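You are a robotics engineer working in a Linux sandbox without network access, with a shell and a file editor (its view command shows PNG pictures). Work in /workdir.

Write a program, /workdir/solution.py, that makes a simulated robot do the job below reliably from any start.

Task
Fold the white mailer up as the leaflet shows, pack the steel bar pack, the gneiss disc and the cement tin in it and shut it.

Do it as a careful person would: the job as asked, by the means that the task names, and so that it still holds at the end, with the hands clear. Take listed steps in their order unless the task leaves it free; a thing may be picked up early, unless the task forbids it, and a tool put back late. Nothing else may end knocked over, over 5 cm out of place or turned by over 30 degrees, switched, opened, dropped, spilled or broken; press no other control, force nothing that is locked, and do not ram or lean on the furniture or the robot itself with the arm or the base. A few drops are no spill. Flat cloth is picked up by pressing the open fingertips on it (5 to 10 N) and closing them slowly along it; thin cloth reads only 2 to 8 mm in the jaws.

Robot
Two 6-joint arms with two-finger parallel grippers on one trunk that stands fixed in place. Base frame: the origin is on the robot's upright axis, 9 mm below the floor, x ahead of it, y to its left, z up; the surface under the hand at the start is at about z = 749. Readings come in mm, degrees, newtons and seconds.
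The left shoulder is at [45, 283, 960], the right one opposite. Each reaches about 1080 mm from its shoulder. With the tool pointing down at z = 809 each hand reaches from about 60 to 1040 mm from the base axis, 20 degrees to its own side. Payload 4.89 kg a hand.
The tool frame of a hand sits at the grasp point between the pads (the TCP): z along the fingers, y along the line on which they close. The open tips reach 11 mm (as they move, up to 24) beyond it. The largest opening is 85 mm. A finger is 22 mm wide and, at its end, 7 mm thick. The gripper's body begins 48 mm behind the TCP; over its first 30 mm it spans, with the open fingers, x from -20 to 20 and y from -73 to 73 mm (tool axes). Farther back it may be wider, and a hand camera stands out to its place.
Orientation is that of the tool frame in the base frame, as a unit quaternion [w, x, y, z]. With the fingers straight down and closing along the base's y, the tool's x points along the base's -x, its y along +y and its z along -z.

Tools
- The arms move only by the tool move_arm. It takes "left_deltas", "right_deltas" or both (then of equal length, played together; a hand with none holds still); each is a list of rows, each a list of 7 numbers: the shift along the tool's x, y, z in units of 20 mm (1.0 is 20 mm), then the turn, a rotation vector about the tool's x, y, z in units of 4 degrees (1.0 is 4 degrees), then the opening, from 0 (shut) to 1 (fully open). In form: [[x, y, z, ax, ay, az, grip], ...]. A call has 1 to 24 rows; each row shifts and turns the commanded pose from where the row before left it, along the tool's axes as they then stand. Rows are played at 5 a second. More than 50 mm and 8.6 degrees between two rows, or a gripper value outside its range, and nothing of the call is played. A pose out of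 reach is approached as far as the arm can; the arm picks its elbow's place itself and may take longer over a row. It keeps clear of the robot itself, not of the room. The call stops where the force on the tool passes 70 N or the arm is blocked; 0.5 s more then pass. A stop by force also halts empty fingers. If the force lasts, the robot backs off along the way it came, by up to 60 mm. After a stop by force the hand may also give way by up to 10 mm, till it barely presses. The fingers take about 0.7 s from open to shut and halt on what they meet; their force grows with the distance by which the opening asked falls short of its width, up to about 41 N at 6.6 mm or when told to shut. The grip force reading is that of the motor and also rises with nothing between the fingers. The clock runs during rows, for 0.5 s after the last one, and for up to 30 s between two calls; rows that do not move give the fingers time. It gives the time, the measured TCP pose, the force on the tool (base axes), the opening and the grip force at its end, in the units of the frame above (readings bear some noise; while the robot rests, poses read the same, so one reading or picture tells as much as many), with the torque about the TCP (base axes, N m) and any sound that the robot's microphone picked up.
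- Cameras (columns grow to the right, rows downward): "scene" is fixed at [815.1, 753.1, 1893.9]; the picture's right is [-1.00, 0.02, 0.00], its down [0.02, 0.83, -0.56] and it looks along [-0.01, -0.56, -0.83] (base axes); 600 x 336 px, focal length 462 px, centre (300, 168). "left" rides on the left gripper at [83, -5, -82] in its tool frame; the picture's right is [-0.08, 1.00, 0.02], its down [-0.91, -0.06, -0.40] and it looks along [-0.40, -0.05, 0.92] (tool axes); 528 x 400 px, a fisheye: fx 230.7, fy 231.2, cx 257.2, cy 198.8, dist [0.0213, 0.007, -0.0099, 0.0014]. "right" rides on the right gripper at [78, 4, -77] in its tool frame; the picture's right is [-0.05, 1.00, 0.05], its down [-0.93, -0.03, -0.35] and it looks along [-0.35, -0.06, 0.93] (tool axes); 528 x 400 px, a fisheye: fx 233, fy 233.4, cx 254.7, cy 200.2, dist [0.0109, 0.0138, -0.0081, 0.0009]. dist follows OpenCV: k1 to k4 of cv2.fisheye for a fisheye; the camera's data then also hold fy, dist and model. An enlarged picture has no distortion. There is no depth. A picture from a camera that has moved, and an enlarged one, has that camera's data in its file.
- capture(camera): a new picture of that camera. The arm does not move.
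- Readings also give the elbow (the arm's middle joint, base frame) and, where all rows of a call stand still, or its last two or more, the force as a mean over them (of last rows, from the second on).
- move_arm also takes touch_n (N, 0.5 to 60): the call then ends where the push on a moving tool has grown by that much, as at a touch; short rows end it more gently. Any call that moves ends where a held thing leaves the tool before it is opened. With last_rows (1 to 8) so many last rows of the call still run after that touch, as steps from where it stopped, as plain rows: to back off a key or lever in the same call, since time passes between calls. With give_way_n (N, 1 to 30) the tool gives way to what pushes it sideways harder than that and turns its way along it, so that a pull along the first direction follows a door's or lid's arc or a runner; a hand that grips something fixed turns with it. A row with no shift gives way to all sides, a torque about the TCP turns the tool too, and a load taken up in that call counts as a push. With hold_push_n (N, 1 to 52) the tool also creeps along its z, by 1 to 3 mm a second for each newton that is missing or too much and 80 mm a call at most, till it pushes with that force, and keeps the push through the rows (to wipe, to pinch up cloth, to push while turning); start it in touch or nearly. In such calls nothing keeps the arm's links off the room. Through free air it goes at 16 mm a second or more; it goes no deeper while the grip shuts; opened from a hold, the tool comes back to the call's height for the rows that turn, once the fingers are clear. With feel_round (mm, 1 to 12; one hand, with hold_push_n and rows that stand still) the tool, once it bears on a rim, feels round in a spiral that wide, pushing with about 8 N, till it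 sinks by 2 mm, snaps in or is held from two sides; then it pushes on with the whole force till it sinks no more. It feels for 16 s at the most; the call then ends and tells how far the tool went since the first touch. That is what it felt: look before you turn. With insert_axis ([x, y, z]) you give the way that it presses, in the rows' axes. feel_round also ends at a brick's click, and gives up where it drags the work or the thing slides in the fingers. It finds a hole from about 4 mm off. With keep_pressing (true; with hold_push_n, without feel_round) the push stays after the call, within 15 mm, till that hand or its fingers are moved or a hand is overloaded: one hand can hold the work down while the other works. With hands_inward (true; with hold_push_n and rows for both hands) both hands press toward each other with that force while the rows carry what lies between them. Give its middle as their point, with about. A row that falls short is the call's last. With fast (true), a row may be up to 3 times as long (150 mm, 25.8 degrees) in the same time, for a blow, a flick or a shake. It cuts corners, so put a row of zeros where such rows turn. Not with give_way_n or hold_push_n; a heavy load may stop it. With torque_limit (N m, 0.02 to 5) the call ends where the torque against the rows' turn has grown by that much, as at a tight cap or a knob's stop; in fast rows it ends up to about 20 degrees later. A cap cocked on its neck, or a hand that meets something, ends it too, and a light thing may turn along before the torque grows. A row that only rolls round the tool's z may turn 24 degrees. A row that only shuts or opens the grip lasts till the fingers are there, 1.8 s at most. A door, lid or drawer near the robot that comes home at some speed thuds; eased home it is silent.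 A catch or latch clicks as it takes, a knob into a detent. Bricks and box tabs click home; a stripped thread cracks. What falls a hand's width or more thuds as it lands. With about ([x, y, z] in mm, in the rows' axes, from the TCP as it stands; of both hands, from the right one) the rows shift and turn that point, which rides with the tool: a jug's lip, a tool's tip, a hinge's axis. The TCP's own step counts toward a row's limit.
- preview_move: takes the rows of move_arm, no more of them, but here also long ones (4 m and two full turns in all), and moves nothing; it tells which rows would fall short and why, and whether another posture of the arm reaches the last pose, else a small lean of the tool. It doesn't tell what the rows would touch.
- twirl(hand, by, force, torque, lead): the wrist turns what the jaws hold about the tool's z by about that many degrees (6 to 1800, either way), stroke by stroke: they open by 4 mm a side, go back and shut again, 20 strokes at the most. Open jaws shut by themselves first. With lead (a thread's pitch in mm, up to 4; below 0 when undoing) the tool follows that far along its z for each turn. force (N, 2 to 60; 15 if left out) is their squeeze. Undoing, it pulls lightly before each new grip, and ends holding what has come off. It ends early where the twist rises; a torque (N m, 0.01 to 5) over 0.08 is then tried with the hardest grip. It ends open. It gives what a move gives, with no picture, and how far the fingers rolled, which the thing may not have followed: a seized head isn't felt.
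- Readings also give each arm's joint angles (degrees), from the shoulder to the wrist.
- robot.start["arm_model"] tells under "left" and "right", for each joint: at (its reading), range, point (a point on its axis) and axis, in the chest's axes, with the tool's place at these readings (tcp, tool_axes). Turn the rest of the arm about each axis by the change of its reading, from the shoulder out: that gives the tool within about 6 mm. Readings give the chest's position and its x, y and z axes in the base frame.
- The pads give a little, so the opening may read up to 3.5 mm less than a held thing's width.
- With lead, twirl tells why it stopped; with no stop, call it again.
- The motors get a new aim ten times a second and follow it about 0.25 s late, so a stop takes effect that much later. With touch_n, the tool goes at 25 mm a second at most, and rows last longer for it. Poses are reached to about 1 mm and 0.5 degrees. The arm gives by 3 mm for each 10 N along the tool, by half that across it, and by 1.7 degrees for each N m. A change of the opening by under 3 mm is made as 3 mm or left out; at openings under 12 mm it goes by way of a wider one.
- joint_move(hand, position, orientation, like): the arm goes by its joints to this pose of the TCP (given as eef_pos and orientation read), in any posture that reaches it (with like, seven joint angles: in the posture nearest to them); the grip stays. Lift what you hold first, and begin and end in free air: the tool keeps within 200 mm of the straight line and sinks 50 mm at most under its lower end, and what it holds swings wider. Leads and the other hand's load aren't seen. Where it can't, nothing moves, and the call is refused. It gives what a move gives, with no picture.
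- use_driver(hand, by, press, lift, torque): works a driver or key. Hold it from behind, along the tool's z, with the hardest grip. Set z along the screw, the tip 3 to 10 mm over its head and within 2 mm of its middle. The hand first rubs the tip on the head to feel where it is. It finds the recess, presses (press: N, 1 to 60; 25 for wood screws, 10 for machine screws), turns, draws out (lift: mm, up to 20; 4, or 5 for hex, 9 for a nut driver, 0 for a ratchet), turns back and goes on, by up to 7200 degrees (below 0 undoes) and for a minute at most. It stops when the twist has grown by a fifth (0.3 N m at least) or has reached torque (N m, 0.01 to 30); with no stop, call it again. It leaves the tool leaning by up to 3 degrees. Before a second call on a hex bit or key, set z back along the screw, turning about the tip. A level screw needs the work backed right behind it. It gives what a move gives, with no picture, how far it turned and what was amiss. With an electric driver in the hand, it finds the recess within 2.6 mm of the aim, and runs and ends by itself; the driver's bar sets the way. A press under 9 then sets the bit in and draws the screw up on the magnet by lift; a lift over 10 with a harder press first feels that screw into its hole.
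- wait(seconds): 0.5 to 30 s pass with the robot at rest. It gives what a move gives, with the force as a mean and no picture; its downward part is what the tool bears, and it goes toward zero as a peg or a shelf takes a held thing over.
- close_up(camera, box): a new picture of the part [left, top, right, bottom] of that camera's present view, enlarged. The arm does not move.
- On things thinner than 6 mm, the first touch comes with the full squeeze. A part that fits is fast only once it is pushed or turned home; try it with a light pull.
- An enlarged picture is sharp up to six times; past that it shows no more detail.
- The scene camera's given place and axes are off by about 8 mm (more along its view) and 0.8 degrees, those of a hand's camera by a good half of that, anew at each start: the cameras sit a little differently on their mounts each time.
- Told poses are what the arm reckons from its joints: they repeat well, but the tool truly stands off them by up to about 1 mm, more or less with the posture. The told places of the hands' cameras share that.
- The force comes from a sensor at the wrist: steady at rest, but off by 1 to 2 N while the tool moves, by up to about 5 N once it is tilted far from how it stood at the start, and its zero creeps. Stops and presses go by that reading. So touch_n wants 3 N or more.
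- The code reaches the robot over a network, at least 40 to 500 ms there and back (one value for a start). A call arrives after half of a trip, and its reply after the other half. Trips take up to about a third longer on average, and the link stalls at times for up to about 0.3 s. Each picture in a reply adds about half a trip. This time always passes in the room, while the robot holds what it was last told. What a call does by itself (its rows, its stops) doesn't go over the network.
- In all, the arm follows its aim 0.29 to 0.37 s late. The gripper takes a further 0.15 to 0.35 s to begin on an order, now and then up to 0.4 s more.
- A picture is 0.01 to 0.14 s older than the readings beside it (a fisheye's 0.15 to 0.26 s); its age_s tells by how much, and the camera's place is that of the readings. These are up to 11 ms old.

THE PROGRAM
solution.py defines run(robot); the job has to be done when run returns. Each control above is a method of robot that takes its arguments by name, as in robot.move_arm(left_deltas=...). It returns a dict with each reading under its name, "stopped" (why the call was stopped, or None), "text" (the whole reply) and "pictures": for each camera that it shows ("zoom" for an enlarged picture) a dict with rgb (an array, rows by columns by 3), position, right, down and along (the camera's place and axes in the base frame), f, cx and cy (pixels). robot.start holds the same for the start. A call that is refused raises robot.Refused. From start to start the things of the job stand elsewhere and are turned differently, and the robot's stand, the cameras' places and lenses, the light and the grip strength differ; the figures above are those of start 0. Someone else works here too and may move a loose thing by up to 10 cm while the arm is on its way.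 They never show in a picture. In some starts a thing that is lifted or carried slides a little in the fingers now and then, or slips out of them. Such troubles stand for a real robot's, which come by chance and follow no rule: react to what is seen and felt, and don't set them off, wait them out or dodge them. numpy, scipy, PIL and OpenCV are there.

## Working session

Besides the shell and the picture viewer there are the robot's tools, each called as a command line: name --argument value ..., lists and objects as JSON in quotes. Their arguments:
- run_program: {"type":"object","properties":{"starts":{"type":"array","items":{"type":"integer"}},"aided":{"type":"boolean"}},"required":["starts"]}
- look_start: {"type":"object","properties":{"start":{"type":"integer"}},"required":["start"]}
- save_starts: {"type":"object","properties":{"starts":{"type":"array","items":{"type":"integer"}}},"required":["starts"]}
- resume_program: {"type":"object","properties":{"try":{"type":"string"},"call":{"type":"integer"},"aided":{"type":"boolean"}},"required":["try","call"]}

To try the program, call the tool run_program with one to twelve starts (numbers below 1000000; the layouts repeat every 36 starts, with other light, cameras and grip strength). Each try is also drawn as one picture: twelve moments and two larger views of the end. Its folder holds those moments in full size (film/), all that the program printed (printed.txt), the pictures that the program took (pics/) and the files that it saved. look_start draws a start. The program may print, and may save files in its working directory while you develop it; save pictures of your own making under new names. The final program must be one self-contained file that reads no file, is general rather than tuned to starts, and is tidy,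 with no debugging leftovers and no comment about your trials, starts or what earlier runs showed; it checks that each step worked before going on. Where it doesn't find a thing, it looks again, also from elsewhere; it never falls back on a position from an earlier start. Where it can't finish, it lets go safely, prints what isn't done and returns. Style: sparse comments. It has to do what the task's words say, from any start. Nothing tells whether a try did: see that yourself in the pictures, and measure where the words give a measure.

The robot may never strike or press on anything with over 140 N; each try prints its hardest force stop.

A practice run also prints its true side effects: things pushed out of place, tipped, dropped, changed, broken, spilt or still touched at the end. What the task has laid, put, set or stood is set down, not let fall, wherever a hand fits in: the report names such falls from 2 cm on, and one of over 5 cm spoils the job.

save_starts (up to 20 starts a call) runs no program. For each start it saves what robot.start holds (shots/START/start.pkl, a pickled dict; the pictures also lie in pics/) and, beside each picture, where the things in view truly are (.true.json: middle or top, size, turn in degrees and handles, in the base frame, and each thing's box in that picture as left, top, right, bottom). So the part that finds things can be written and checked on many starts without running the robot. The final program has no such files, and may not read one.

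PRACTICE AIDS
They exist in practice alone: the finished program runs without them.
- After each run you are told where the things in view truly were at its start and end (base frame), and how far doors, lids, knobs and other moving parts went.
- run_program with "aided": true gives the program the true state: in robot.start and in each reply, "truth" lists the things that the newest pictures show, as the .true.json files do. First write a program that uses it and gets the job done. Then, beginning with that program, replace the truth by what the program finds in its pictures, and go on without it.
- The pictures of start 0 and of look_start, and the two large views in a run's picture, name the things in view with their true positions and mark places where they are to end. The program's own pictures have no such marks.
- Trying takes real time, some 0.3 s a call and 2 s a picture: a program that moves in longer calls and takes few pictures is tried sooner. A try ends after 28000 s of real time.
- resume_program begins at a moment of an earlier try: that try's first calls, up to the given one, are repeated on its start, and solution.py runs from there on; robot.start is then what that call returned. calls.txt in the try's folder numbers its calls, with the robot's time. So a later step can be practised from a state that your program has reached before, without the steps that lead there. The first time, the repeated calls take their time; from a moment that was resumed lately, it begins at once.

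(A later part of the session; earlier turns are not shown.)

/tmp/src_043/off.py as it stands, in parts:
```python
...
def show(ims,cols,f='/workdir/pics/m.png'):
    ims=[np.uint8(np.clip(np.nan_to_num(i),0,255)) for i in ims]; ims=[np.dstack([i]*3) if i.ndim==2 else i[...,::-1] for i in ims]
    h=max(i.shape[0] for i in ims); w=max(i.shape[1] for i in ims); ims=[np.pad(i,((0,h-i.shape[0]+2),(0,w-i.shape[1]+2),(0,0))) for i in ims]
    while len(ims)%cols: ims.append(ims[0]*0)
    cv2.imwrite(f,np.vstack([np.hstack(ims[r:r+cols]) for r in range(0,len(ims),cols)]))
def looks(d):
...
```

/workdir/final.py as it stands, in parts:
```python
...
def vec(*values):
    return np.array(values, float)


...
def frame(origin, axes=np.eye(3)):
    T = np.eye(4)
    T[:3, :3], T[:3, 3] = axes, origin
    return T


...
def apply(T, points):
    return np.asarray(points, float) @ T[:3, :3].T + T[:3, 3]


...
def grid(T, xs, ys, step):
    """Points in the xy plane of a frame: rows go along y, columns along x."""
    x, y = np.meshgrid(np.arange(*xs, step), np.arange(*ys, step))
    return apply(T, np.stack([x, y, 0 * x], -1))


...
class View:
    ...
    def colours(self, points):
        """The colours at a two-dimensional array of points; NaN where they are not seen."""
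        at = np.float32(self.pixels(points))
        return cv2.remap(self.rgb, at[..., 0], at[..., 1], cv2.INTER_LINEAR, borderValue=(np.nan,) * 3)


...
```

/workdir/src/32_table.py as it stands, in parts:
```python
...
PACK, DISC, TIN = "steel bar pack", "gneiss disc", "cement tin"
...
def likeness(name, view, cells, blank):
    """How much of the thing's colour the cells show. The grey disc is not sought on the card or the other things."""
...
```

```bash
cd /workdir
cat src/60_pack.py src/45_carry.py src/off.py src/fit_test.py; W=200 ./lg.sh 047_start53 '^-- 12' | head -40
```

```text
    # ------------------------------------------------------------ packing

    def berth(self, thing):
        """Where in the tray a thing goes, clear of the wings, the flap and the fingers that bring the next."""
        half = thing.width / 2
        if thing.name == PACK:
            return vec(half - 80, 4)
        if thing.name == DISC:
            return vec(80 - half, -21)
        pack, disc = self.things[PACK], self.things[DISC]
        (x, y), apart = self.local(disc.middle)[:2], disc.width / 2 + half + 2
        least = self.local(pack.middle)[0] + pack.width / 2 + 18 + half
        most = x - np.sqrt(max(apart ** 2 - (28 - y) ** 2, 0))
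        return vec(np.clip((least + most) / 2, 12, 28), 28)

    def in_tray(self, thing):
        return not self.flat and (abs(self.local(thing.middle)[:2]) < (SIDE_X, HALF_DEPTH)).all()

    def look_in(self, thing):
        """Looks down into the tray with the left hand. Tells whether the thing lies in it."""
        self.travel({-1: self.at((-30, 0, 130), (0, -5)), 1: self.aside(1)}, FULL_OPENING)
        view, = self.look(-1)
        fit, box, _ = fit_mailer([Edges(view)], self.box, self.angles, {})
        log("   top fit %.2f" % fit)
        if fit > LEAST_FIT:
            self.box = box
        place = find_in_tray(thing, view, self.box, self.others(thing.name))
        if place is not None:
            thing.place = place
        self.trace("looked in")
        self.trace_thing(thing)
        return place is not None

    def shove(self, thing, goal):
        """Pushes a thing along the tray's floor with the left hand's shut fingers."""
        start = self.local(thing.middle)[:2]
        way = unit(goal - start)
        if thing.name == PACK:
            way, goal = vec(np.sign(way[0]), 0), vec(goal[0], start[1])

        def pusher(middle, gap, z):
            return self.box @ tray_pose(*middle - way * (thing.width / 2 + 13 + gap), z, wrap(2 * bearing(way)) / 2)
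        self.go(-1, pusher(start, 3, 85), pusher(start, 3, 30), opening=0)
        touched = self.go(-1, pusher(start, 3, 9), touch_n=8)
        self.trace("down")
        # In a narrow gap only the slim ends of the fingers get in.
        height = self.local(self.arms.tip(-1))[2] + 1.5 if touched else 9
        if height < CARD + THING_HEIGHT - 2:
            self.go(-1, pusher(start, 3, height), pusher(goal, 0, height), speed=50)
            self.trace("pushed")
        self.go(-1, self.nudged(-1, *-4 * way, 0), self.nudged(-1, *-4 * way, 75))

    def stow(self, thing):
        """Shoves a thing that lies in the tray to its berth. Gives False if it is not in the tray."""
        for leeway in (3, 4, 6, 9):
            if not self.look_in(thing):
                return False
            off = (self.local(thing.middle)[:2] - self.berth(thing)) / {PACK: (1, 4), DISC: (1, 1), TIN: (15, 15)}[thing.name]
            if np.linalg.norm(off) < leeway:
                return True
            self.shove(thing, self.berth(thing))
        return self.look_in(thing)

    def put_in(self, thing, side):
        x, y = (side * 27, 4) if thing.name == PACK else (27, -19) if thing.name == DISC else self.berth(thing)

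        def over(x, y, z):
            return self.box @ flat_frame(x, y, z, -90) @ thing.grasp(0, PACKING_LEAN)
        self.go(side, *self.way_to(side, over(side * 250, -10, 30)), over(side * 175, -10, 78), over(x, -10, 78), over(x, y, 55))
        self.set_down(side, over(x, y, CARD), 8)
        thing.place = self.box @ flat_frame(x, y, CARD, -90)
        self.go(side, over(x, y, 30), speed=100)
        self.go(side, self.box @ tray_pose(side * 25, -10, 100), *[self.aside(1)] * (side > 0))

    def pack(self, name):
        for _ in range(10):
            thing, side = self.things[name], self.side_of(self.things[name].middle)
            try:
                if self.in_tray(thing):
                    if self.stow(thing):
                        return self.inspect()
                    raise Failed(f"the {name} is not in the tray")
                self.fetch()
                grasps = self.grasps(thing, [side], [PACKING_LEAN])
                if not grasps:
                    self.park(name)
                elif self.pick(name, *grasps[0]):
                    self.put_in(self.things[name], side)
            except Failed as error:
                log("!! failed:", error)
                self.recover(name)
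        raise Failed(f"the {name} could not be packed")

    # ------------------------------------------------------------ carrying things

    def grasp_merit(self, side, thing, place, camera, lean, later=False):
        """Above 0 where the arm reaches this grasp of the thing at that place and the fingers have room."""
        pose = place @ thing.grasp(camera, lean)
        room = joint_room(side, np.array([pose, pose @ frame(-100 * Z), frame(30 * Z) @ pose])).min()
        reach = thing.span(camera) / 2 + 16
        fingers = apply(pose, [(0, -reach, 15), (0, reach, 15)])
        gaps = [np.linalg.norm(fingers - other.middle, axis=1).min() - other.length / 2 - 12 for other in self.others(thing.name)]
        merit = min(room, 20, 300 - side * place[1, 3], *gaps)
        if later or not self.flat:
            box = self.tray_place() if self.flat else self.box
            way = np.linspace(frame(30 * Z) @ pose, beside_tray(side, box, frame(30 * Z) @ pose), 7)
            merit = min(merit, off_tray(side, box, np.array([pose, pose @ frame(-100 * Z), *way])) - 7)
        elif merit > 0 and off_blank(self.box, fingers).min() < 14:
            merit /= 4
        return merit / (1 + abs(lean) / 30 + abs(lean_and_roll(pose)[2]) / 120 + (thing.span(camera) - thing.width) / 10)

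    def side_of(self, point):
        return 1 if apply(np.linalg.inv(self.tray_place()), point)[0] > 0 else -1

    def grasps(self, thing, sides, leans):
        """The hand, the camera's bearing and the lean of each possible grasp, the best first."""
        cameras = range(0, 360, 15) if thing.name != PACK else range(0, 360, 90 if thing.length < 75 and len(leans) > 1 else 180)
        options = [(side == self.side_of(thing.middle), self.grasp_merit(side, thing, thing.place, camera, lean), side, camera, lean)
                   for side in sides for camera in cameras for lean in leans]
        return [option[2:] for option in sorted(options, reverse=True) if option[1] > 0]

    def parking_options(self, thing):
        spots = self.free_spots(thing)
        for leans in ((0, 15, -15), (24, -28), (-40, -40)):
            for hand in (self.side_of(thing.middle), -self.side_of(thing.middle)):
                near = spots[np.linalg.norm(spots[:, :2] - (60, -420 * hand), axis=1) < 800 + 5 * abs(leans[1])][:50]
                for side, camera, lean in self.grasps(thing, [hand], leans)[:10]:
                    roll = lean_and_roll(thing.place @ thing.grasp(camera, lean))[2]
                    for spot, spin in itertools.product(near, (0, 25, -25, 50, -50, 75, -75)):
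                        place = flat_frame(*spot, bearing(thing.place[:3, 0]) + spin)
                        if abs(roll + spin) < 175 and self.grasp_merit(side, thing, place, camera, lean) > 0:
                            yield side, camera, lean, place

    def ready_for_packing(self, thing, place):
        cameras = range(0, 360, 180 if thing.name == PACK else 45)
        return max(self.grasp_merit(self.side_of(place[:3, 3]), thing, place, camera, PACKING_LEAN, True) for camera in cameras) > 3

    def parking_plan(self, thing):
        """A hand, a grasp and a free place; if there is one, a place from which the thing can be taken for packing."""
        first = None
        for option in itertools.islice(self.parking_options(thing), 400):
            if self.ready_for_packing(thing, option[-1]):
                return option
            first = first or option
        if first is None:
            raise Failed(f"there is no way to move the {thing.name} aside")
        return first

    def way_to(self, side, goal):
        """A path that keeps the hand and its camera clear of the upright lid."""
        ends = (self.arms.aim[side], goal)
        x, y, _ = self.local([pose[:3, 3] for pose in ends]).T
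        if self.flat or y.max() < 0 or (y.min() > 170 and abs(x[1] - x[0]) < 60):
            return [goal]
        return [within_reach(side, beside_tray(side, self.box, pose)) for pose in ends] + [goal]

    def travel(self, goals, opening):
        self.arms.move({side: self.way_to(side, goal) for side, goal in goals.items()}, opening=opening, rest=1)

    def pick(self, name, side, camera, lean):
        """Looks at the thing from close by and lifts it. Gives False if it has moved or was missed."""
        arms, expected = self.arms, self.things[name]
        grasp = expected.place @ expected.grasp(camera, lean)
        self.travel({side: grasp @ frame(-100 * Z), -side: self.resting(-side)}, FULL_OPENING)
        cells = grid(frame(expected.middle), (-180, 181), (-180, 181), 3.0)
        thing = find_thing(name, self.look(side), cells, self.others(name), self.box if self.flat else None)
        if thing is None:
            self.withdraw()
            self.seek(name, self.look())
            return False
        spin = wrap(2 * (bearing(thing.place[:3, 0]) - bearing(expected.place[:3, 0]))) / 2 * (name == PACK)
        thing.place = flat_frame(*thing.middle, bearing(expected.place[:3, 0]) + spin)
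        self.things[name] = thing
        self.trace_thing(thing)
        if np.linalg.norm(thing.middle - expected.middle) > 15 or abs(spin) > 12:
            return False
        grasp, span = thing.place @ thing.grasp(camera, lean), thing.span(camera)
        if self.flat and off_blank(self.box, thing.middle) < span / 2 + 25:
            grasp = frame(1.5 * Z) @ grasp
        self.go(side, grasp @ frame(-28 * Z), opening=min(FULL_OPENING, span + 18), speed=120)
        if not self.go(side, grasp, touch_n=12) and abs(arms.grip(side, 0) - span) < 9:
            setattr(thing, "length" if camera % 180 == 90 and name == PACK else "width", arms.width(side) + 0.5)
            arms.carrier = side
            self.go(side, arms.shifted(side, 30 * Z), speed=100)
            return True
        arms.grip(side, FULL_OPENING)
        self.go(side, grasp @ frame(-100 * Z))
        return False

    def set_down(self, side, pose, room):
        arms = self.arms
        self.go(side, frame(8 * Z) @ pose, speed=100)
        if arms.width(side) < 30:
            raise Failed("a thing slipped from the fingers")
        self.go(side, frame(-4 * Z) @ pose, speed=12, touch_n=8)
        self.trace("set down")
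        arms.carrier = None
        arms.grip(side, min(FULL_OPENING, arms.width(side) + room))

    def recover(self, name):
        """Finds a thing again that has slipped from the fingers or had to be let go."""
        side = min(HAND, key=lambda s: self.arms.tip(s)[2])
        over_tray = not self.flat and abs(self.local(self.arms.tip(side))[:2]).max() < 135
        self.back_off()
        if over_tray:
            self.inspect()
            if self.look_in(self.things[name]):
                return
            self.withdraw()
        else:
            self.arms.grip(side, FULL_OPENING)
        self.seek(name, self.look())

    def resting(self, side):
        return hand_pose((420, -side * 580, self.box[2, 3] + 250), camera=180) if self.flat else self.aside(side)

    def withdraw(self):
        self.travel({side: self.lookout(side) for side in HAND}, 0)

    def park(self, name):
        side, camera, lean, place = self.parking_plan(self.things[name])
        log("   park", name, side, camera, lean, self.table.local(place[:3, 3]))
        try:
            if self.pick(name, side, camera, lean):
                pose = place @ self.things[name].grasp(camera, lean)
                self.go(side, *self.way_to(side, frame(30 * Z) @ pose))
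                self.set_down(side, pose, 18)
                self.things[name].place = place
                self.go(side, pose @ frame(-100 * Z))
        except Failed as error:
            log("!! failed:", error)
            self.recover(name)
"""offline helpers"""
import numpy as np, json, cv2, glob, pickle
def load(f):
    c=json.load(open(f[:-4]+'.json')); c={k:(np.array(v) if isinstance(v,list) else v) for k,v in c.items()}
    c['rgb']=cv2.imread(f)[:,:,::-1].copy(); return c
def project(c,P):
    d=np.asarray(P,float)-c['position']; x,y,z=d@c['right'],d@c['down'],d@c['along']
    if c.get('model')=='fisheye':
        r=np.hypot(x,y)+1e-9; t=np.arctan2(r,z); k=c['dist']; s=t*(1+k[0]*t**2+k[1]*t**4+k[2]*t**6+k[3]*t**8)/r
        s=np.where(t<1.25,s,1e3)
    else: s=1/np.maximum(z,1e-3)
    return np.stack([c['cx']+c['f']*x*s,c['cy']+c.get('fy',c['f'])*y*s],-1)
def warp(c,P):
    u=project(c,P).astype(np.float32); return cv2.remap(c['rgb'],u[...,0],u[...,1],cv2.INTER_LINEAR)
def truth(i):
    T={}
    for f in glob.glob(f'/workdir/shots/{i}/pics/*.true.json'):
        for t in json.load(open(f))['things']: T[t['name']]=t
    return T
def start(i): return pickle.load(open(f'/workdir/shots/{i}/start.pkl','rb'))
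def true_box(i):
    import final
    m=truth(i)['white mailer']; return final.flat_frame(*m['centre'][:2],m['foot_top_z'][0],m['yaw'])
def start_views(i):
    import final
    s=start(i); a=final.Arms(type('R',(),{'start':s})); return [final.View(s['pictures'][final.HAND[h]],h,np.zeros(6),a.pose(h),a.width(h)) for h in(-1,1)]
def xyyaw(T): return np.r_[T[:3,3],np.degrees(np.arctan2(T[1,0],T[0,0]))]
def saved_views(d):
    import final
    o,T=pickle.load(open(f'/workdir/runs/{d}/views.pkl','rb')); M={1:np.zeros(6),-1:np.zeros(6)}
    return [(t,final.View(p,s,M[s],H,w)) for t,p,s,H,w in o],T
def show(ims,cols,f='/workdir/pics/m.png'):
    ims=[np.uint8(np.clip(np.nan_to_num(i),0,255)) for i in ims]; ims=[np.dstack([i]*3) if i.ndim==2 else i[...,::-1] for i in ims]
    h=max(i.shape[0] for i in ims); w=max(i.shape[1] for i in ims); ims=[np.pad(i,((0,h-i.shape[0]+2),(0,w-i.shape[1]+2),(0,0))) for i in ims]
    while len(ims)%cols: ims.append(ims[0]*0)
    cv2.imwrite(f,np.vstack([np.hstack(ims[r:r+cols]) for r in range(0,len(ims),cols)]))
def looks(d):
    import final
    f=open(f'/workdir/runs/{d}/looks.pkl','rb'); out=[]
    while True:
        try: L=pickle.load(f)
        except Exception: return out
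        L['V']=[final.View({**p,'rgb':cv2.imdecode(p['rgb'],1)},s,m,H,w) for p,s,m,H,w in L['views']]
        if 'white mailer' in L['T']:
            m=L['T']['white mailer']; L['true']=final.flat_frame(*m['centre'][:2],L['box'][2,3] if L['box'] is not None else 0,m['yaw'])
        out.append(L)
import sys,time; sys.path[:0]=['/workdir/src','/workdir']
from off import *; from final import *; import final
final.log=lambda *a:None
np.set_printoptions(precision=1,suppress=True,linewidth=220)
NM={'front wall':'front','back wall':'back','lid':'lid','tuck flap':'flap'}
for s,h in HAND.items(): NM.update({h+' '+a:(b,s) for a,b in(('front ear','front ear'),('back ear','back ear'),('outer wall','outer'),('wall top','top'),('inner wall','inner'),('lid wing','wing'))})
def tangles(l): return {**dict.fromkeys(PANELS,0),**{NM[k]:t['now'] for k,t in l['T'].items() if k in NM}}
def live(l): return [NM[k] for k in l['live'] if k in NM]
def sh(n): return n if isinstance(n,str) else ''.join(w[0] for w in n[0].split())+'%+d'%n[1]
def overlay(v,T,A,k=2):
    im=cv2.resize(v.lens['rgb'],None,fx=k,fy=k,interpolation=cv2.INTER_CUBIC); r=rims_in_sight(apply(np.linalg.inv(T),v.pose()[:3,3]),A,PANELS)
    P=(v.pixels(apply(T,r[:,0]))+.5)*k-.5
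    for p in P: cv2.circle(im,tuple(np.int32(np.round(p))),1,(255,0,0),-1)
    a=np.maximum(np.int32(P.min(0))-20,0); b=np.int32(P.max(0))+20
    return im[a[1]:b[1],a[0]:b[0]]
-- 12 packing the cement tin
 spot cement tin [0.48]
 thing cement tin err [3.5 -1.7] size [44.3 44.3] [49. 49. 18.] 
 >> 350 touch
350 672.9 set down l[15 31 17] e0 w48 F[0 0 1] r[224 -70 183] e0 w85 F[0 0 0] box [-1 -1 0 0] bw=89 fw=90 liw=88 low=90 lwt=92 row=90 rwt=88 tf=1
 top fit 0.78
 spot cement tin [0.33]
357 680.1 looked in l[-30 -2 144] e1 w85 F[0 0 0] r[223 -72 183] e1 w85 F[-1 0 -1] box [0 -1 -1 0] bw=89 fw=90 liw=88 low=90 lwt=92 riw=91 rwt=88 tf=1
 thing cement tin err [4.5 -3.2] size [44.3 48.9] [49. 49. 18.] 
!! failed: the cement tin is not in the tray
 fits 0.65 0.65 {'lid': 0, 'flap': 2}
364 689.2 inspected l[-220 -74 170] e1 w0 F[1 0 0] r[220 -68 170] e0 w0 F[0 0 0] box [-1 -2 0 0] fw=90 liw=88 low=90 lwt=92 riw=91 row=90 rwt=88 tf=1
 top fit 0.80
 spot cement tin [0.33]
368 695.5 looked in l[-30 -1 144] e1 w85 F[0 0 0] r[223 -72 183] e1 w85 F[0 0 0] box [-1 -1 0 0] bw=89 fw=90 liw=88 low=90 lwt=92 riw=91 rwt=88 tf=1
 thing cement tin err [4.5 -3.2] size [44.3 48.9] [49. 49. 18.] 
 ~~ drift left [-0.2 1.8 0.1] 0.34
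 spot cement tin [0.27]
 ~~ drift left [1.4 -1.3 -0.2] 0.36
 top fit 0.80
 spot cement tin [0.33]
377 711.0 looked in l[-29 -3 143] e0 w85 F[0 0 0] r[224 -70 183] e1 w85 F[0 0 -1] box [-1 -1 0 0] bw=89 fw=90 lbe=90 lfe=90 liw=88 low=90 lwt=92 rwt=88 tf=1
 thing cement tin err [1.8 -2.8] size [47.8 47.8] [49. 49. 18.] 
!! failed: the cement tin is not in the tray
 fits 0.66 0.66 {'lid': 0, 'flap': 0}
384 720.1 inspected l[-219 -72 170] e0 w0 F[1 0 0] r[221 -68 170] e0 w0 F[0 0 0] box [-1 -1 0 0] fw=90 liw=88 low=90 lwt=92 riw=91 row=90 rwt=88 tf=1
 top fit 0.78
 spot cement tin [0.33]
388 726.4 looked in l[-30 -1 144] e1 w85 F[0 1 0] r[223 -71 183] e1 w85 F[-1 0 0] box [-1 -1 0 0] bw=89 fw=90 liw=88 low=90 lwt=92 riw=91 rwt=88 tf=1
 thing cement tin err [1.8 -2.8] size [47.8 47.8] [49. 49. 18.] 
 ~~ drift left [-1.3 1.6 0.8] 0.21
 spot cement tin [0.27]
 top fit 0.80
 spot cement tin [0.33]
397 741.9 looked in l[-29 -2 144] e1 w85 F[0 0 0] r[225 -70 183] e2 w85 F[0 0 0] box [0 -1 0 0] bw=89 fw=90 lbe=90 lfe=90 liw=88 low=90 lwt=92 rwt=88 tf=1
 thing cement tin err [5.2 -7.8] size [47.8 47.8] [49. 49. 18.] 
 fits 0.65 0.65 {'lid': 0, 'flap': 2}
402 746.6 inspected l[-220 -72 171] e1 w0 F[1 1 -1] r[220 -69 171] e1 w0 F[0 0 0] box [-1 -2 0 0] fw=90 liw=88 low=90 lwt=92 riw=91 row=90 rwt=88 tf=1
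== state 13 call 402
-- 13 folding the right wing
```

```bash
cd /workdir && cat src/50_fold.py; sed -n '/^class Thing/,$p' src/32_table.py
```

```text
    # ------------------------------------------------------------ folding the tray

    def raise_back(self):
        """Tips the blank over the table's edge to get a finger under the lid, then bends the back wall over."""
        arms, side = self.arms, self.hand_for(back_room, 1)

        def finger(*args):
            return self.box @ mirrored(side, hand_pose(*args))

        def push(*args):
            return self.box @ back_pose(side, *args)

        def presser(y, z):
            return self.at((0, y, z), opening=FULL_OPENING, corner=(-11, 0))
        self.go(-side, presser(-110, 90), presser(-110, 15), opening=FULL_OPENING)
        self.go(side, finger((140, 280, 110), (30, 10), 10), finger((110, 286, 43), (53, 16), 22), opening=0)
        self.go(-side, presser(-110, -8), speed=25)
        self.trace("tipped")
        self.go(side, finger((66, 270, 43), (53, 16), 22), speed=100)
        self.trace("under")
        self.go(-side, presser(-108, 30), self.box @ floor_pose(25), self.box @ floor_pose(6), speed=70)
        arms.press(-side, 35)
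        self.trace("pressed")
        self.go(side, *[push(a, 203 - a / 6, 68, (42, 20), 30 - a / 4) for a in range(30, 100, 10)],
                push(105, 170, 50, (30, 25), 7), push(114, 110, 25, (15, 25), 7), push(114, 52, 5, (5, 25), 7),
                push(128, 52, 0, (0, 18), 6), push(142, 50, 0, (0, 10), 3), push(152, 48, 0, (0, 5), 3), speed=130)
        arms.wait(7)
        self.trace("held")
        self.go(side, push(120, 52, 0, (0, 25), 7), finger((10, 100, 70), (5, 32), 0), finger((90, 160, 110), (15, 22), 0),
                finger((240, 150, 170), (15, 10), -45), self.aside(side))
        arms.let_up(-side)
        self.go(-side, self.nudged(-side, -side * 45, 0, 35))

    def hold_floor(self, side, y, lean):
        hold = dict(lean=(side * lean, 0), corner=(0, -side * PAD))
        self.go(side, self.at((side * 72, -3, 110), **hold), *[self.at((side * 35, y, z), **hold) for z in (28, 6)], opening=0)
        self.arms.press(side, 35)

    def leave_floor(self, side):
        self.arms.let_up(side)
        self.go(side, self.nudged(side, side * 30, -5, 70))

    def raise_front(self):
        side = self.hand_for(front_room, -1)

        def push(angle, r=50):
            return self.box @ front_pose(side, angle, r)
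        self.hold_floor(-side, 14, 22)
        self.go(side, frame(80 * Z) @ push(0, 74), frame(15 * Z) @ push(0, 74), push(-2, 68), opening=0)
        self.go(side, *[push(a, 61) for a in range(0, 70, 10)], *map(push, np.linspace(75, 150, 8)), speed=90)
        self.arms.wait(6)
        self.trace("held")
        self.go(side, push(110, 52), push(75, 62), self.at((side * 60, -130, 110), (0, -15), outward(side)), self.aside(side))
        self.leave_floor(-side)

    def fold_ears(self, side):
        """Sweeps the ears well past square, so that they spring back to square."""
        self.hold_floor(-side, 0, 25)
        for end in (-1, 1):
            def sweep(angle, r=42):
                return self.box @ ear_pose(side, end, angle, r)
            self.go(side, frame(70 * Z) @ sweep(0, 105), sweep(-28, 88), opening=0)
            self.go(side, sweep(-35, 50), sweep(0, 47), *map(sweep, np.linspace(18, 163, 9)), speed=90)
            self.trace("ear")
            self.arms.wait(3)
            self.go(side, sweep(110), sweep(75), frame(25 * Z) @ sweep(55, 65), self.at((side * 190, 0, 110), (side * 25, 0)))
        self.leave_floor(-side)

    def pinch(self, side, pose):
        self.go(side, pose, opening=0, rest=4)
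        if not 1.5 < self.arms.width(side) < 7:
            raise Failed("the card is not between the fingers")

    def pinch_front(self, side):
        """Takes the front wall between the fingers and sets it upright."""
        self.go(side, self.box @ pinch_pose(side, -70, 110), self.box @ pinch_pose(side, -68), opening=45)
        self.go(side, self.box @ pinch_pose(side, -66), opening=16, rest=2)
        self.pinch(side, self.box @ pinch_pose(side))
        self.trace("pinched")

    def leave_front(self, side):
        self.arms.grip(side, 40)
        self.go(side, self.nudged(side, side * 30, 0, 70))

    def prop_back(self):
        """Holds the back wall upright with the right hand, so that its ear passes under the left wall's top."""
        start = min(self.angles["back"] - 13, 65)
        self.go(1, self.at((90, -30, 250), (25, 0), 0), frame(45 * Z) @ self.box @ prop_pose(85),
                frame(60 * Z) @ self.box @ prop_pose(start), self.box @ prop_pose(start), opening=0)
        self.go(1, *[self.box @ prop_pose(a) for a in np.linspace(start, 91, 5)], speed=80)
        self.trace("upright")

    def raise_side(self, side):
        """The other hand lifts the mailer by its front wall, for a finger to get under the side's edge."""
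        def push(angle, r):
            return self.box @ side_pose(side, angle, r)
        held = pinch_pose(-side)
        self.pinch_front(-side)
        self.box = self.tray_place()
        self.go(-side, self.box @ held, speed=100)
        self.go(-side, self.box @ frame((34 if side < 0 else 20) * Z, turn(Y, -side * 5)) @ held, speed=80)
        self.trace("lifted")
        self.go(side, self.at((side * 262, 0, 110), (side * 15, 0)), push(14, 150), push(15, 131), opening=0)
        self.go(-side, self.box @ held, speed=80)
        self.trace("lowered")
        self.go(side, *[push(a, 130) for a in range(20, 81, 10)], speed=120)

    def roll_side(self, side):
        """Raises a side wall, and rolls its inner half over with one finger while the other comes down outside it."""
        wide = 52

        def finger(x, z, lean=0):
            return self.at((side * x, 0, z), (-side * lean, -3), opening=wide, corner=(0, side * wide / 2))

        def rolled(angle):
            r, lean = (np.interp(angle, (90, 155), ends) for ends in ((41, 52), (0, 10)))
            angles = {("outer", side): 90, ("top", side): angle / 2, ("inner", side): angle / 2}
            point = outside(("inner", side), angles, side * (INNER_X + r), 0)
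            return finger(side * point[0], point[2], lean)
        self.raise_side(side)
        self.arms.grip(side, wide)
        self.go(side, finger(112, 112), finger(88, 108), finger(68, 92), rolled(90), speed=70)
        self.trace("level")
        if side < 0:
            self.leave_front(1)
            self.prop_back()
        self.go(side, *map(rolled, (105, 120, 135, 148)), speed=60)
        self.go(side, self.at((side * 95, 0, 18), (-side * 10, -3), opening=30), opening=34, rest=2)
        self.trace("near")
        self.latch(side)
        if side < 0:
            self.go(1, self.box @ prop_pose(80), frame(45 * Z) @ self.box @ prop_pose(80), self.above(1))
        else:
            self.leave_front(-1)

    def latch(self, side):
        """Squeezes the doubled wall and rocks the hand inward, which drags the inner wall's tabs down into their slots."""
        arms, upright = self.arms, self.at((side * 100, 0, 20), (0, -3), opening=10)
        arms.heard = ""
        for _ in range(3):
            arms.grip(side, 0)
            self.go(side, upright, speed=5)
            self.trace("righted")
            for lean in (8, 11, 14, 17, 20):
                if arms.heard.count("click") < 2:
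                    pad_top = self.at((side * 104, 0, 58), (-side * lean, -3), opening=10, corner=(0, -side * (5 + 18 * sin(lean))))
                    self.go(side, pad_top @ frame(37 * Z), speed=10)
                    self.trace("lean")
            arms.grip(side, arms.width(side) + 5)
            self.go(side, upright, speed=20)
            if arms.heard.count("click") >= 2:
                break
        arms.grip(side, 60)
        self.go(side, self.at((side * 100, 0, 85), (0, -3)), self.aside(side))

    def tamp(self, *sides):
        """Presses the inner walls fully down, and feels that their tops are level with the rim."""
        for side in sides:
            def finger(z):
                return self.at((side * 100, 0, z), (0, -3))
            self.go(side, finger(100), finger(72), opening=0)
            self.go(side, finger(53), speed=15, touch_n=20)
            self.trace("tamp")
            height = self.local(self.arms.tip(side))[2]
            self.go(side, finger(100), self.aside(side))
            if not HEIGHT - 4 < height < HEIGHT + 5:
                raise Failed("a side wall's tabs are not in their slots")
class Thing:
    """Its frame lies under its middle, with x along its longer side."""

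    def __init__(self, name, place, length, width):
        self.name, self.place, self.length, self.width = name, place, length, width

    @property
    def middle(self):
        return self.place[:3, 3]

    def span(self, camera):
        return self.length if camera % 180 == 90 else self.width

    def grasp(self, camera, lean):
        """The hand's pose in the thing's frame, leaning toward its camera about the line on which it closes."""
        toward = vec(cos(camera), sin(camera))
        height = 2.5 + 11 * abs(sin(lean))
        return hand_pose((*(height - 10) * sin(lean) * toward, height), lean * toward, camera, self.span(camera))


def likeness(name, view, cells, blank):
    """How much of the thing's colour the cells show. The grey disc is not sought on the card or the other things."""
    rgb = view.colours(cells)
    level = tint(rgb, *TINTS[name])
    if name == DISC:
        for other in (PACK, TIN):
            colour = tint(rgb, *TINTS[other])
            vivid = colour > np.nanmedian(np.r_[colour.ravel(), 0]) + 0.4
            if vivid.any():
                level[ndimage.distance_transform_edt(~vivid) * np.linalg.norm(cells[0, 1] - cells[0, 0]) < 14] = np.nan
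        if blank is not None:
            level[off_blank(blank, view.cast(cells, blank[2, 3])) < 7] = np.nan
    return level


def spot_thing(name, views, cells, others, blank=None):
    """The cells, clear of the other things, around which the thing's colour stands out; the best first."""
    step = np.linalg.norm(cells[0, 1] - cells[0, 0])
    radius, label = int((60 if name == PACK else 48) / step), int(13 / step) * 2 + 1
    ring = cv2.circle(np.zeros((2 * radius + 1,) * 2, np.uint8), (radius, radius), radius, 1)
    total, weights = 0, 0.3
    for view in views:
        level = blurred(likeness(name, view, cells + THING_HEIGHT / 2 * Z, blank), 3 / step)
        seen = cv2.GaussianBlur(np.float32(np.isfinite(level)), (0, 0), 14 / step) > 0.7
        filled = cv2.morphologyEx(np.nan_to_num(level, nan=-9), cv2.MORPH_CLOSE, np.ones((label, label))) + 0 * level
        around = cv2.dilate(np.float32(np.where(seen, np.nan_to_num(blurred(filled, 6 / step), nan=-9), -9)), ring)
        score = np.where(seen & (around > -9), blurred(filled, 12 / step) - around, np.nan)
        weight = np.isfinite(score) * (500 / np.linalg.norm(cells - view.told[:3, 3], axis=-1)) ** 3
        total, weights = total + np.nan_to_num(score) * weight, weights + weight
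    score = total / weights
    for other in others:
        score[np.linalg.norm(cells - other.middle, axis=-1) < 42] = 0
    peaks = (score > LEAST_CONTRAST[name]) & (score == ndimage.maximum_filter(score, 2 * radius))
    log("   spot", name, np.sort(score[peaks])[::-1][:3].round(2).tolist())
    return cells[peaks][np.argsort(-score[peaks])][:3]


def measure_thing(name, view, middle, blank=None):
    """Fits the thing's shape to its silhouette near a point. Gives None unless it fits."""
    cells = grid(frame(middle + THING_HEIGHT / 2 * Z), (-66, 67), (-66, 67), 1.5)
    level = blurred(likeness(name, view, cells, blank), 1)
    radii = np.linalg.norm((cells - middle)[..., :2], axis=-1)
    seen = np.isfinite(level)
    if seen[radii < 28].mean() < 0.75 or not seen[radii > 48].any():
        return None
    low, high = np.median(level[seen & (radii > 48)]), np.percentile(level[seen & (radii < 24)], 70)
    cover = np.clip((level[seen] - low) / max(high - low, 0.02) * 2 - 0.5, 0, 1)
    layers = np.array([view.cast(cells[seen], middle[2] + z) - middle for z in np.linspace(0, THING_HEIGHT, 4)])[..., :2]

    def silhouette(p):
        x, y, yaw, length, width = p
        offsets = (layers - (x, y)) @ turn(Z, yaw)[:2, :2]
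        if name == PACK:
            return (abs(offsets) - (length / 2, width / 2)).max(-1).min(0)
        return np.linalg.norm(offsets, axis=-1).min(0) - width / 2

    usual = vec(70, 45) if name == PACK else vec(53, 53)
    near = (cells - middle)[seen][(cover > 0.5) & (radii[seen] < 48), :2]
    p = np.r_[0, 0, bearing(np.linalg.eigh(near.T @ near)[1][:, 1]), usual]
    for softness in (3, 1):
        p = least_squares(lambda q: np.r_[0.5 - 0.5 * np.tanh(silhouette(q) / softness) - cover, (q[3:] - usual) * softness ** 2 / 4],
                          p, max_nfev=20).x
    distance = silhouette(p)
    inner, outer = cover[(distance > -6) & (distance < -1.5)], cover[(distance > 2) & (distance < 7)]
    if not (inner.size and outer.size) or inner.mean() - outer.mean() < 0.45 or abs(p[3:] / usual - 1).max() > 0.25:
        return None
    return Thing(name, flat_frame(*(middle + vec(*p[:2], 0)), p[2] * (name == PACK)), p[3 if name == PACK else 4], p[4])


def find_thing(name, views, cells, others, blank=None):
    for middle in spot_thing(name, views, cells, others, blank):
        for view in sorted(views, key=lambda v: np.linalg.norm(v.told[:3, 3] - middle)):
            thing = measure_thing(name, view, middle, blank)
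            if thing:
                return thing
    return None
```

```bash
cd /workdir && sed -n '1,/^class Thing/p' src/32_table.py | grep -n 'TINTS\|LEAST_CONTRAST\|THING_HEIGHT' ; grep -n -A8 '^def tint\|^def brightness\|^def greenness' src/*.py | head -40; cat > /tmp/a.py <<'E'
import sys; sys.path[:0]=['/workdir/src']
from fit_test import *
ims=[]
for run in ('047_start53','047_start12'):
  L=[l for l in looks(run) if l['tag']=='look_in']
  l=L[-1]; v=l['V'][0]
  t=l['T']['cement tin']; m=vec(*t['centre'][:2],l['box'][2,3]+3)
  cells=grid(frame(m+9*Z),(-66,67),(-66,67),.4)
  lev=likeness(TIN,v,cells,None); print(np.nanpercentile(lev,[1,25,50,75,90,99]).round(2).tolist())
  ims+=[v.lens['rgb'],v.colours(cells),lev*200+50]
show(ims,3)
E
python3 /tmp/a.py
```

```text
87:TINTS = {PACK: (-1, 0, 1), TIN: (1, -1, 0), DISC: (0.7, -1, 0.3)}
88:LEAST_CONTRAST = {PACK: 0.12, TIN: 0.15, DISC: 0.02}
89:THING_HEIGHT = 18.0
src/30_eyes.py:5:def brightness(rgb):
src/30_eyes.py-6-    return np.log(rgb.mean(-1) + 8)
src/30_eyes.py-7-
src/30_eyes.py-8-
src/30_eyes.py:9:def tint(rgb, red, green, blue):
src/30_eyes.py-10-    return np.log(rgb + 8) @ np.float32([red, green, blue])
src/30_eyes.py-11-
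src/30_eyes.py-12-
src/30_eyes.py:13:def greenness(rgb):
src/30_eyes.py-14-    return tint(rgb, -0.7, 1, -0.3)
src/30_eyes.py-15-
src/30_eyes.py-16-
src/30_eyes.py-17-def blurred(image, sigma):
src/30_eyes.py-18-    """A Gaussian blur that passes over unseen (NaN) cells."""
src/30_eyes.py-19-    seen = np.isfinite(image)
src/30_eyes.py-20-    total, weight = (cv2.GaussianBlur(np.float32(a), (0, 0), sigma) for a in (np.where(seen, image, 0), seen))
src/30_eyes.py-21-    return np.where(seen, total / np.maximum(weight, 1e-6), np.nan)
[-0.08, 0.05, 0.06, 0.08, 0.13, 0.63]
[-0.18, 0.01, 0.02, 0.04, 0.15, 0.66]
```

View /workdir/pics/m.png

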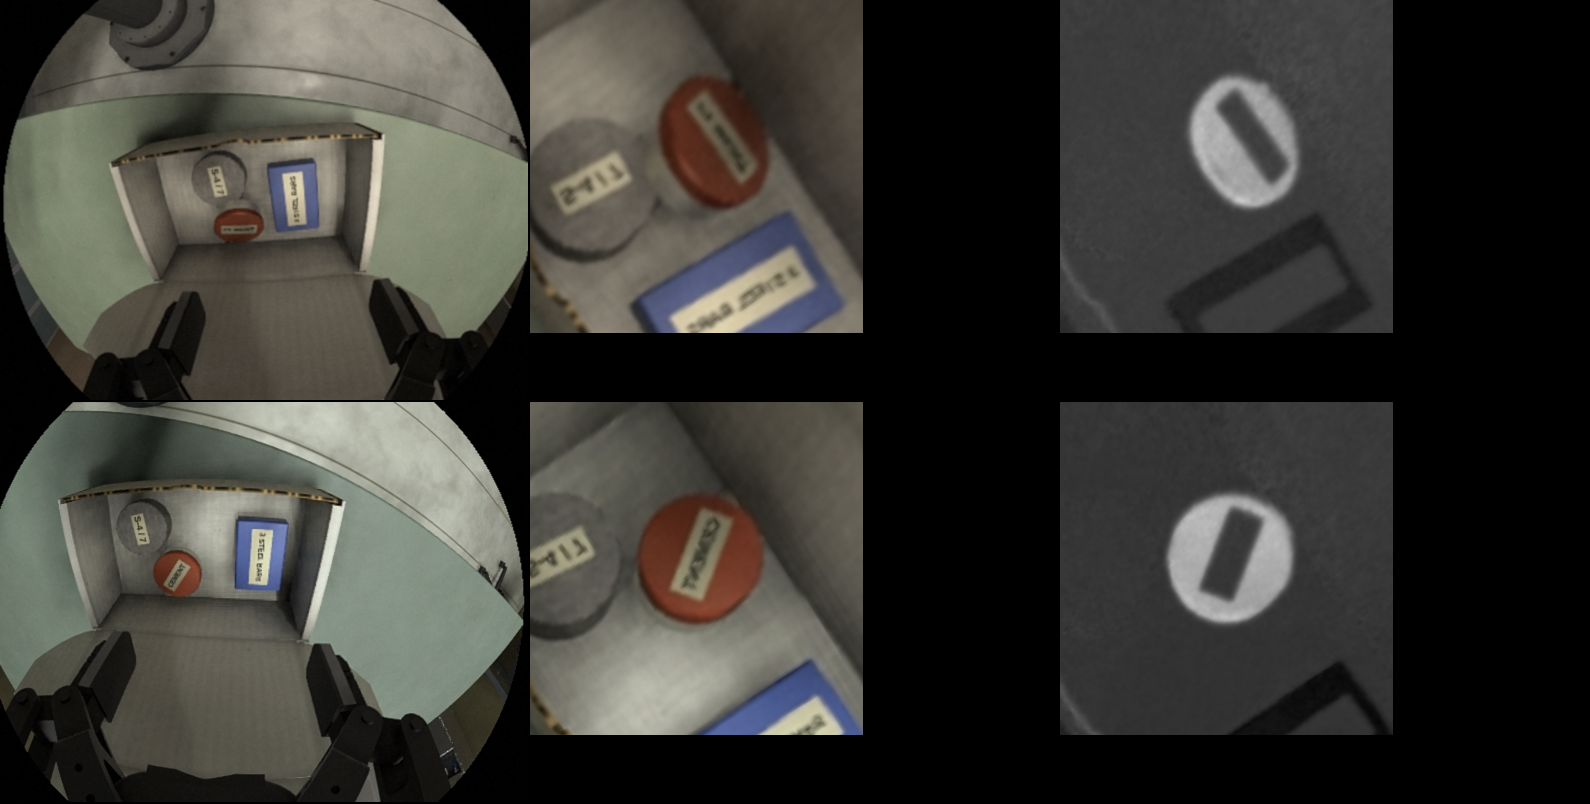

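```bash
cd /workdir && cat > /tmp/a.py <<'E'
import sys; sys.path[:0]=['/workdir/src']
from fit_test import *
ims=[]
L=looks('047_start53')
last=None
for l in L:
    if 'cement tin' in l['live']:
        t=l['T']['cement tin']; s=(np.round(apply(np.linalg.inv(l['true']),t['centre'])).tolist(),t.get('tilt'))
        if s!=last and l['n']>300: print(l['tag'],l['n'],s)
        last=s
l=[l for l in L if l['tag']=='pick'][-1]; v=l['V'][0]
t=l['T']['cement tin']; m=vec(*t['centre'][:2],l['box'][2,3]); print(t)
cells=grid(frame(m+9*Z),(-66,67),(-66,67),.4)
lev=likeness(TIN,v,cells,None)
show([v.lens['rgb'],v.colours(cells),lev*200+50],3)
E
python3 /tmp/a.py; sed -n '338,352p' runs/047_start53/calls.txt | cut -c1-150; grep -h 'thing .* err' runs/04[347]_start*/log.txt | wc -l;  grep -h -B2 'set down' runs/04[347]_start*/log.txt | grep thing | sed 's/  */ /g' | cut -c1-90 | sort | awk 'NR%2==0'
```

```text
look_in 357 ([14.0, 24.0, 21.0], 25)
inspect 416 ([14.0, 23.0, 21.0], 24)
inspect 430 ([14.0, 24.0, 21.0], 24)
{'name': 'cement tin', 'centre': [1019.0, 253.0, 740.0], 'size': [49.0, 49.0, 18.0], 'yaw': 60.0, 'tilt': 0, 'foot_top_z': [731.0, 748.0]}
338 649.4 s capture
339 649.8 s capture
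340 654.1 s move_arm
341 655.4 s wait
342 655.7 s capture
343 656.1 s capture
344 658.9 s move_arm
345 661.0 s move_arm
346 663.3 s move_arm
347 664.6 s move_arm
348 668.8 s move_arm
349 670.8 s move_arm
350 672.9 s move_arm
351 674.4 s move_arm
352 675.6 s move_arm
238
 thing cement tin err [ 0.4 -0.5] size [49.7 49.7] [51. 51. 18.] 
 thing cement tin err [ 1.3 -0.5] size [47.5 47.5] [48. 48. 18.] 
 thing cement tin err [ 2. -0.6] size [48.9 48.9] [56. 56. 17.] 
 thing cement tin err [ 2.1 -2.2] size [50.1 50.1] [54. 54. 18.] 
 thing cement tin err [ 2.4 -0.9] size [49.2 49.2] [54. 54. 18.] 
 thing cement tin err [ 2.6 -1.4] size [44.3 44.3] [48. 48. 18.] 
 thing cement tin err [ 3.5 -1.7] size [44.3 44.3] [49. 49. 18.] 
 thing cement tin err [-0.1 1. ] size [52.6 52.6] [55. 55. 17.] 
 thing cement tin err [-0.5 1.2] size [53. 53.] [55. 55. 18.] 
 thing cement tin err [-3.4 -0.2] size [47.3 47.3] [52. 52. 17.] 
 thing cement tin err [1.4 0.6] size [52.3 52.3] [54. 54. 18.] 
 thing cement tin err [1.8 1.3] size [52.6 52.6] [54. 54. 18.] 
 thing cement tin err [2.4 0.9] size [54.7 54.7] [56. 56. 17.] 
 thing cement tin err [2.7 0.3] size [46.4 46.4] [50. 50. 19.] 
 thing gneiss disc err [ 0.3 -0. ] size [48.8 48.8] [51. 51. 18.] 
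 thing gneiss disc err [ 1.2 -0.8] size [52.3 52.3] [55. 55. 19.] 
 thing gneiss disc err [ 1.7 -0.1] size [51. 51.] [52. 52. 17.] 
 thing gneiss disc err [ 2.1 -0. ] size [47.8 47.8] [50. 50. 19.] 
 thing gneiss disc err [ 2.7 -1.2] size [49.3 49.3] [51. 51. 19.] 
 thing gneiss disc err [-0.1 0.7] size [50.8 50.8] [53. 53. 17.] 
 thing gneiss disc err [-1.2 -1.4] size [49. 49.] [52. 52. 17.] 
 thing gneiss disc err [0.1 1.3] size [55.1 55.1] [57. 57. 17.] 
 thing gneiss disc err [1.1 1.7] size [53.8 53.8] [56. 56. 18.] 
 thing gneiss disc err [1.3 0.2] size [51.3 51.3] [52. 52. 17.] 
 thing gneiss disc err [2.5 0.9] size [48.9 48.9] [51. 51. 18.] 
 thing gneiss disc err [2.7 0.3] size [55.3 55.3] [58. 58. 17.] 
 thing gneiss disc err [3.3 1.2] size [53.8 53.8] [55. 55. 18.] 
 thing gneiss disc err [3.4 3. ] size [47.9 47.9] [50. 50. 17.] 
 thing gneiss disc err [4.2 0. ] size [47.2 47.2] [52. 52. 19.] 
 thing steel bar pack err [ 0.3 -0.5] size [67.6 45.3] [71. 46. 16.] yaw err -0
 thing steel bar pack err [ 1. -1.4] size [65.3 44.3] [69. 44. 17.] yaw err 1
 thing steel bar pack err [ 1.6 -0.8] size [66.4 44.7] [69. 44. 17.] yaw err 0
 thing steel bar pack err [ 2.4 -2.9] size [70.9 47.8] [74. 48. 18.] yaw err 1
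 thing steel bar pack err [-0.2 -0.1] size [66.3 45.2] [71. 46. 16.] yaw err -0
 thing steel bar pack err [-0.5 0.2] size [69.3 46.7] [74. 48. 16.] yaw err -0
 thing steel bar pack err [-0.6 -1. ] size [67.9 45.7] [72. 46. 17.] yaw err 1
 thing steel bar pack err [0. 0.6] size [65.8 44.3] [69. 44. 17.] yaw err -0
 thing steel bar pack err [0.2 0.1] size [72.1 48.3] [76. 49. 17.] yaw err -0
 thing steel bar pack err [0.2 1.1] size [64.5 42.7] [67. 43. 16.] yaw err 1
 thing steel bar pack err [0.7 0.4] size [67.7 45.6] [72. 46. 17.] yaw err 0
 thing steel bar pack err [1.3 2.3] size [67.3 44.8] [69. 44. 17.] yaw err 0
```

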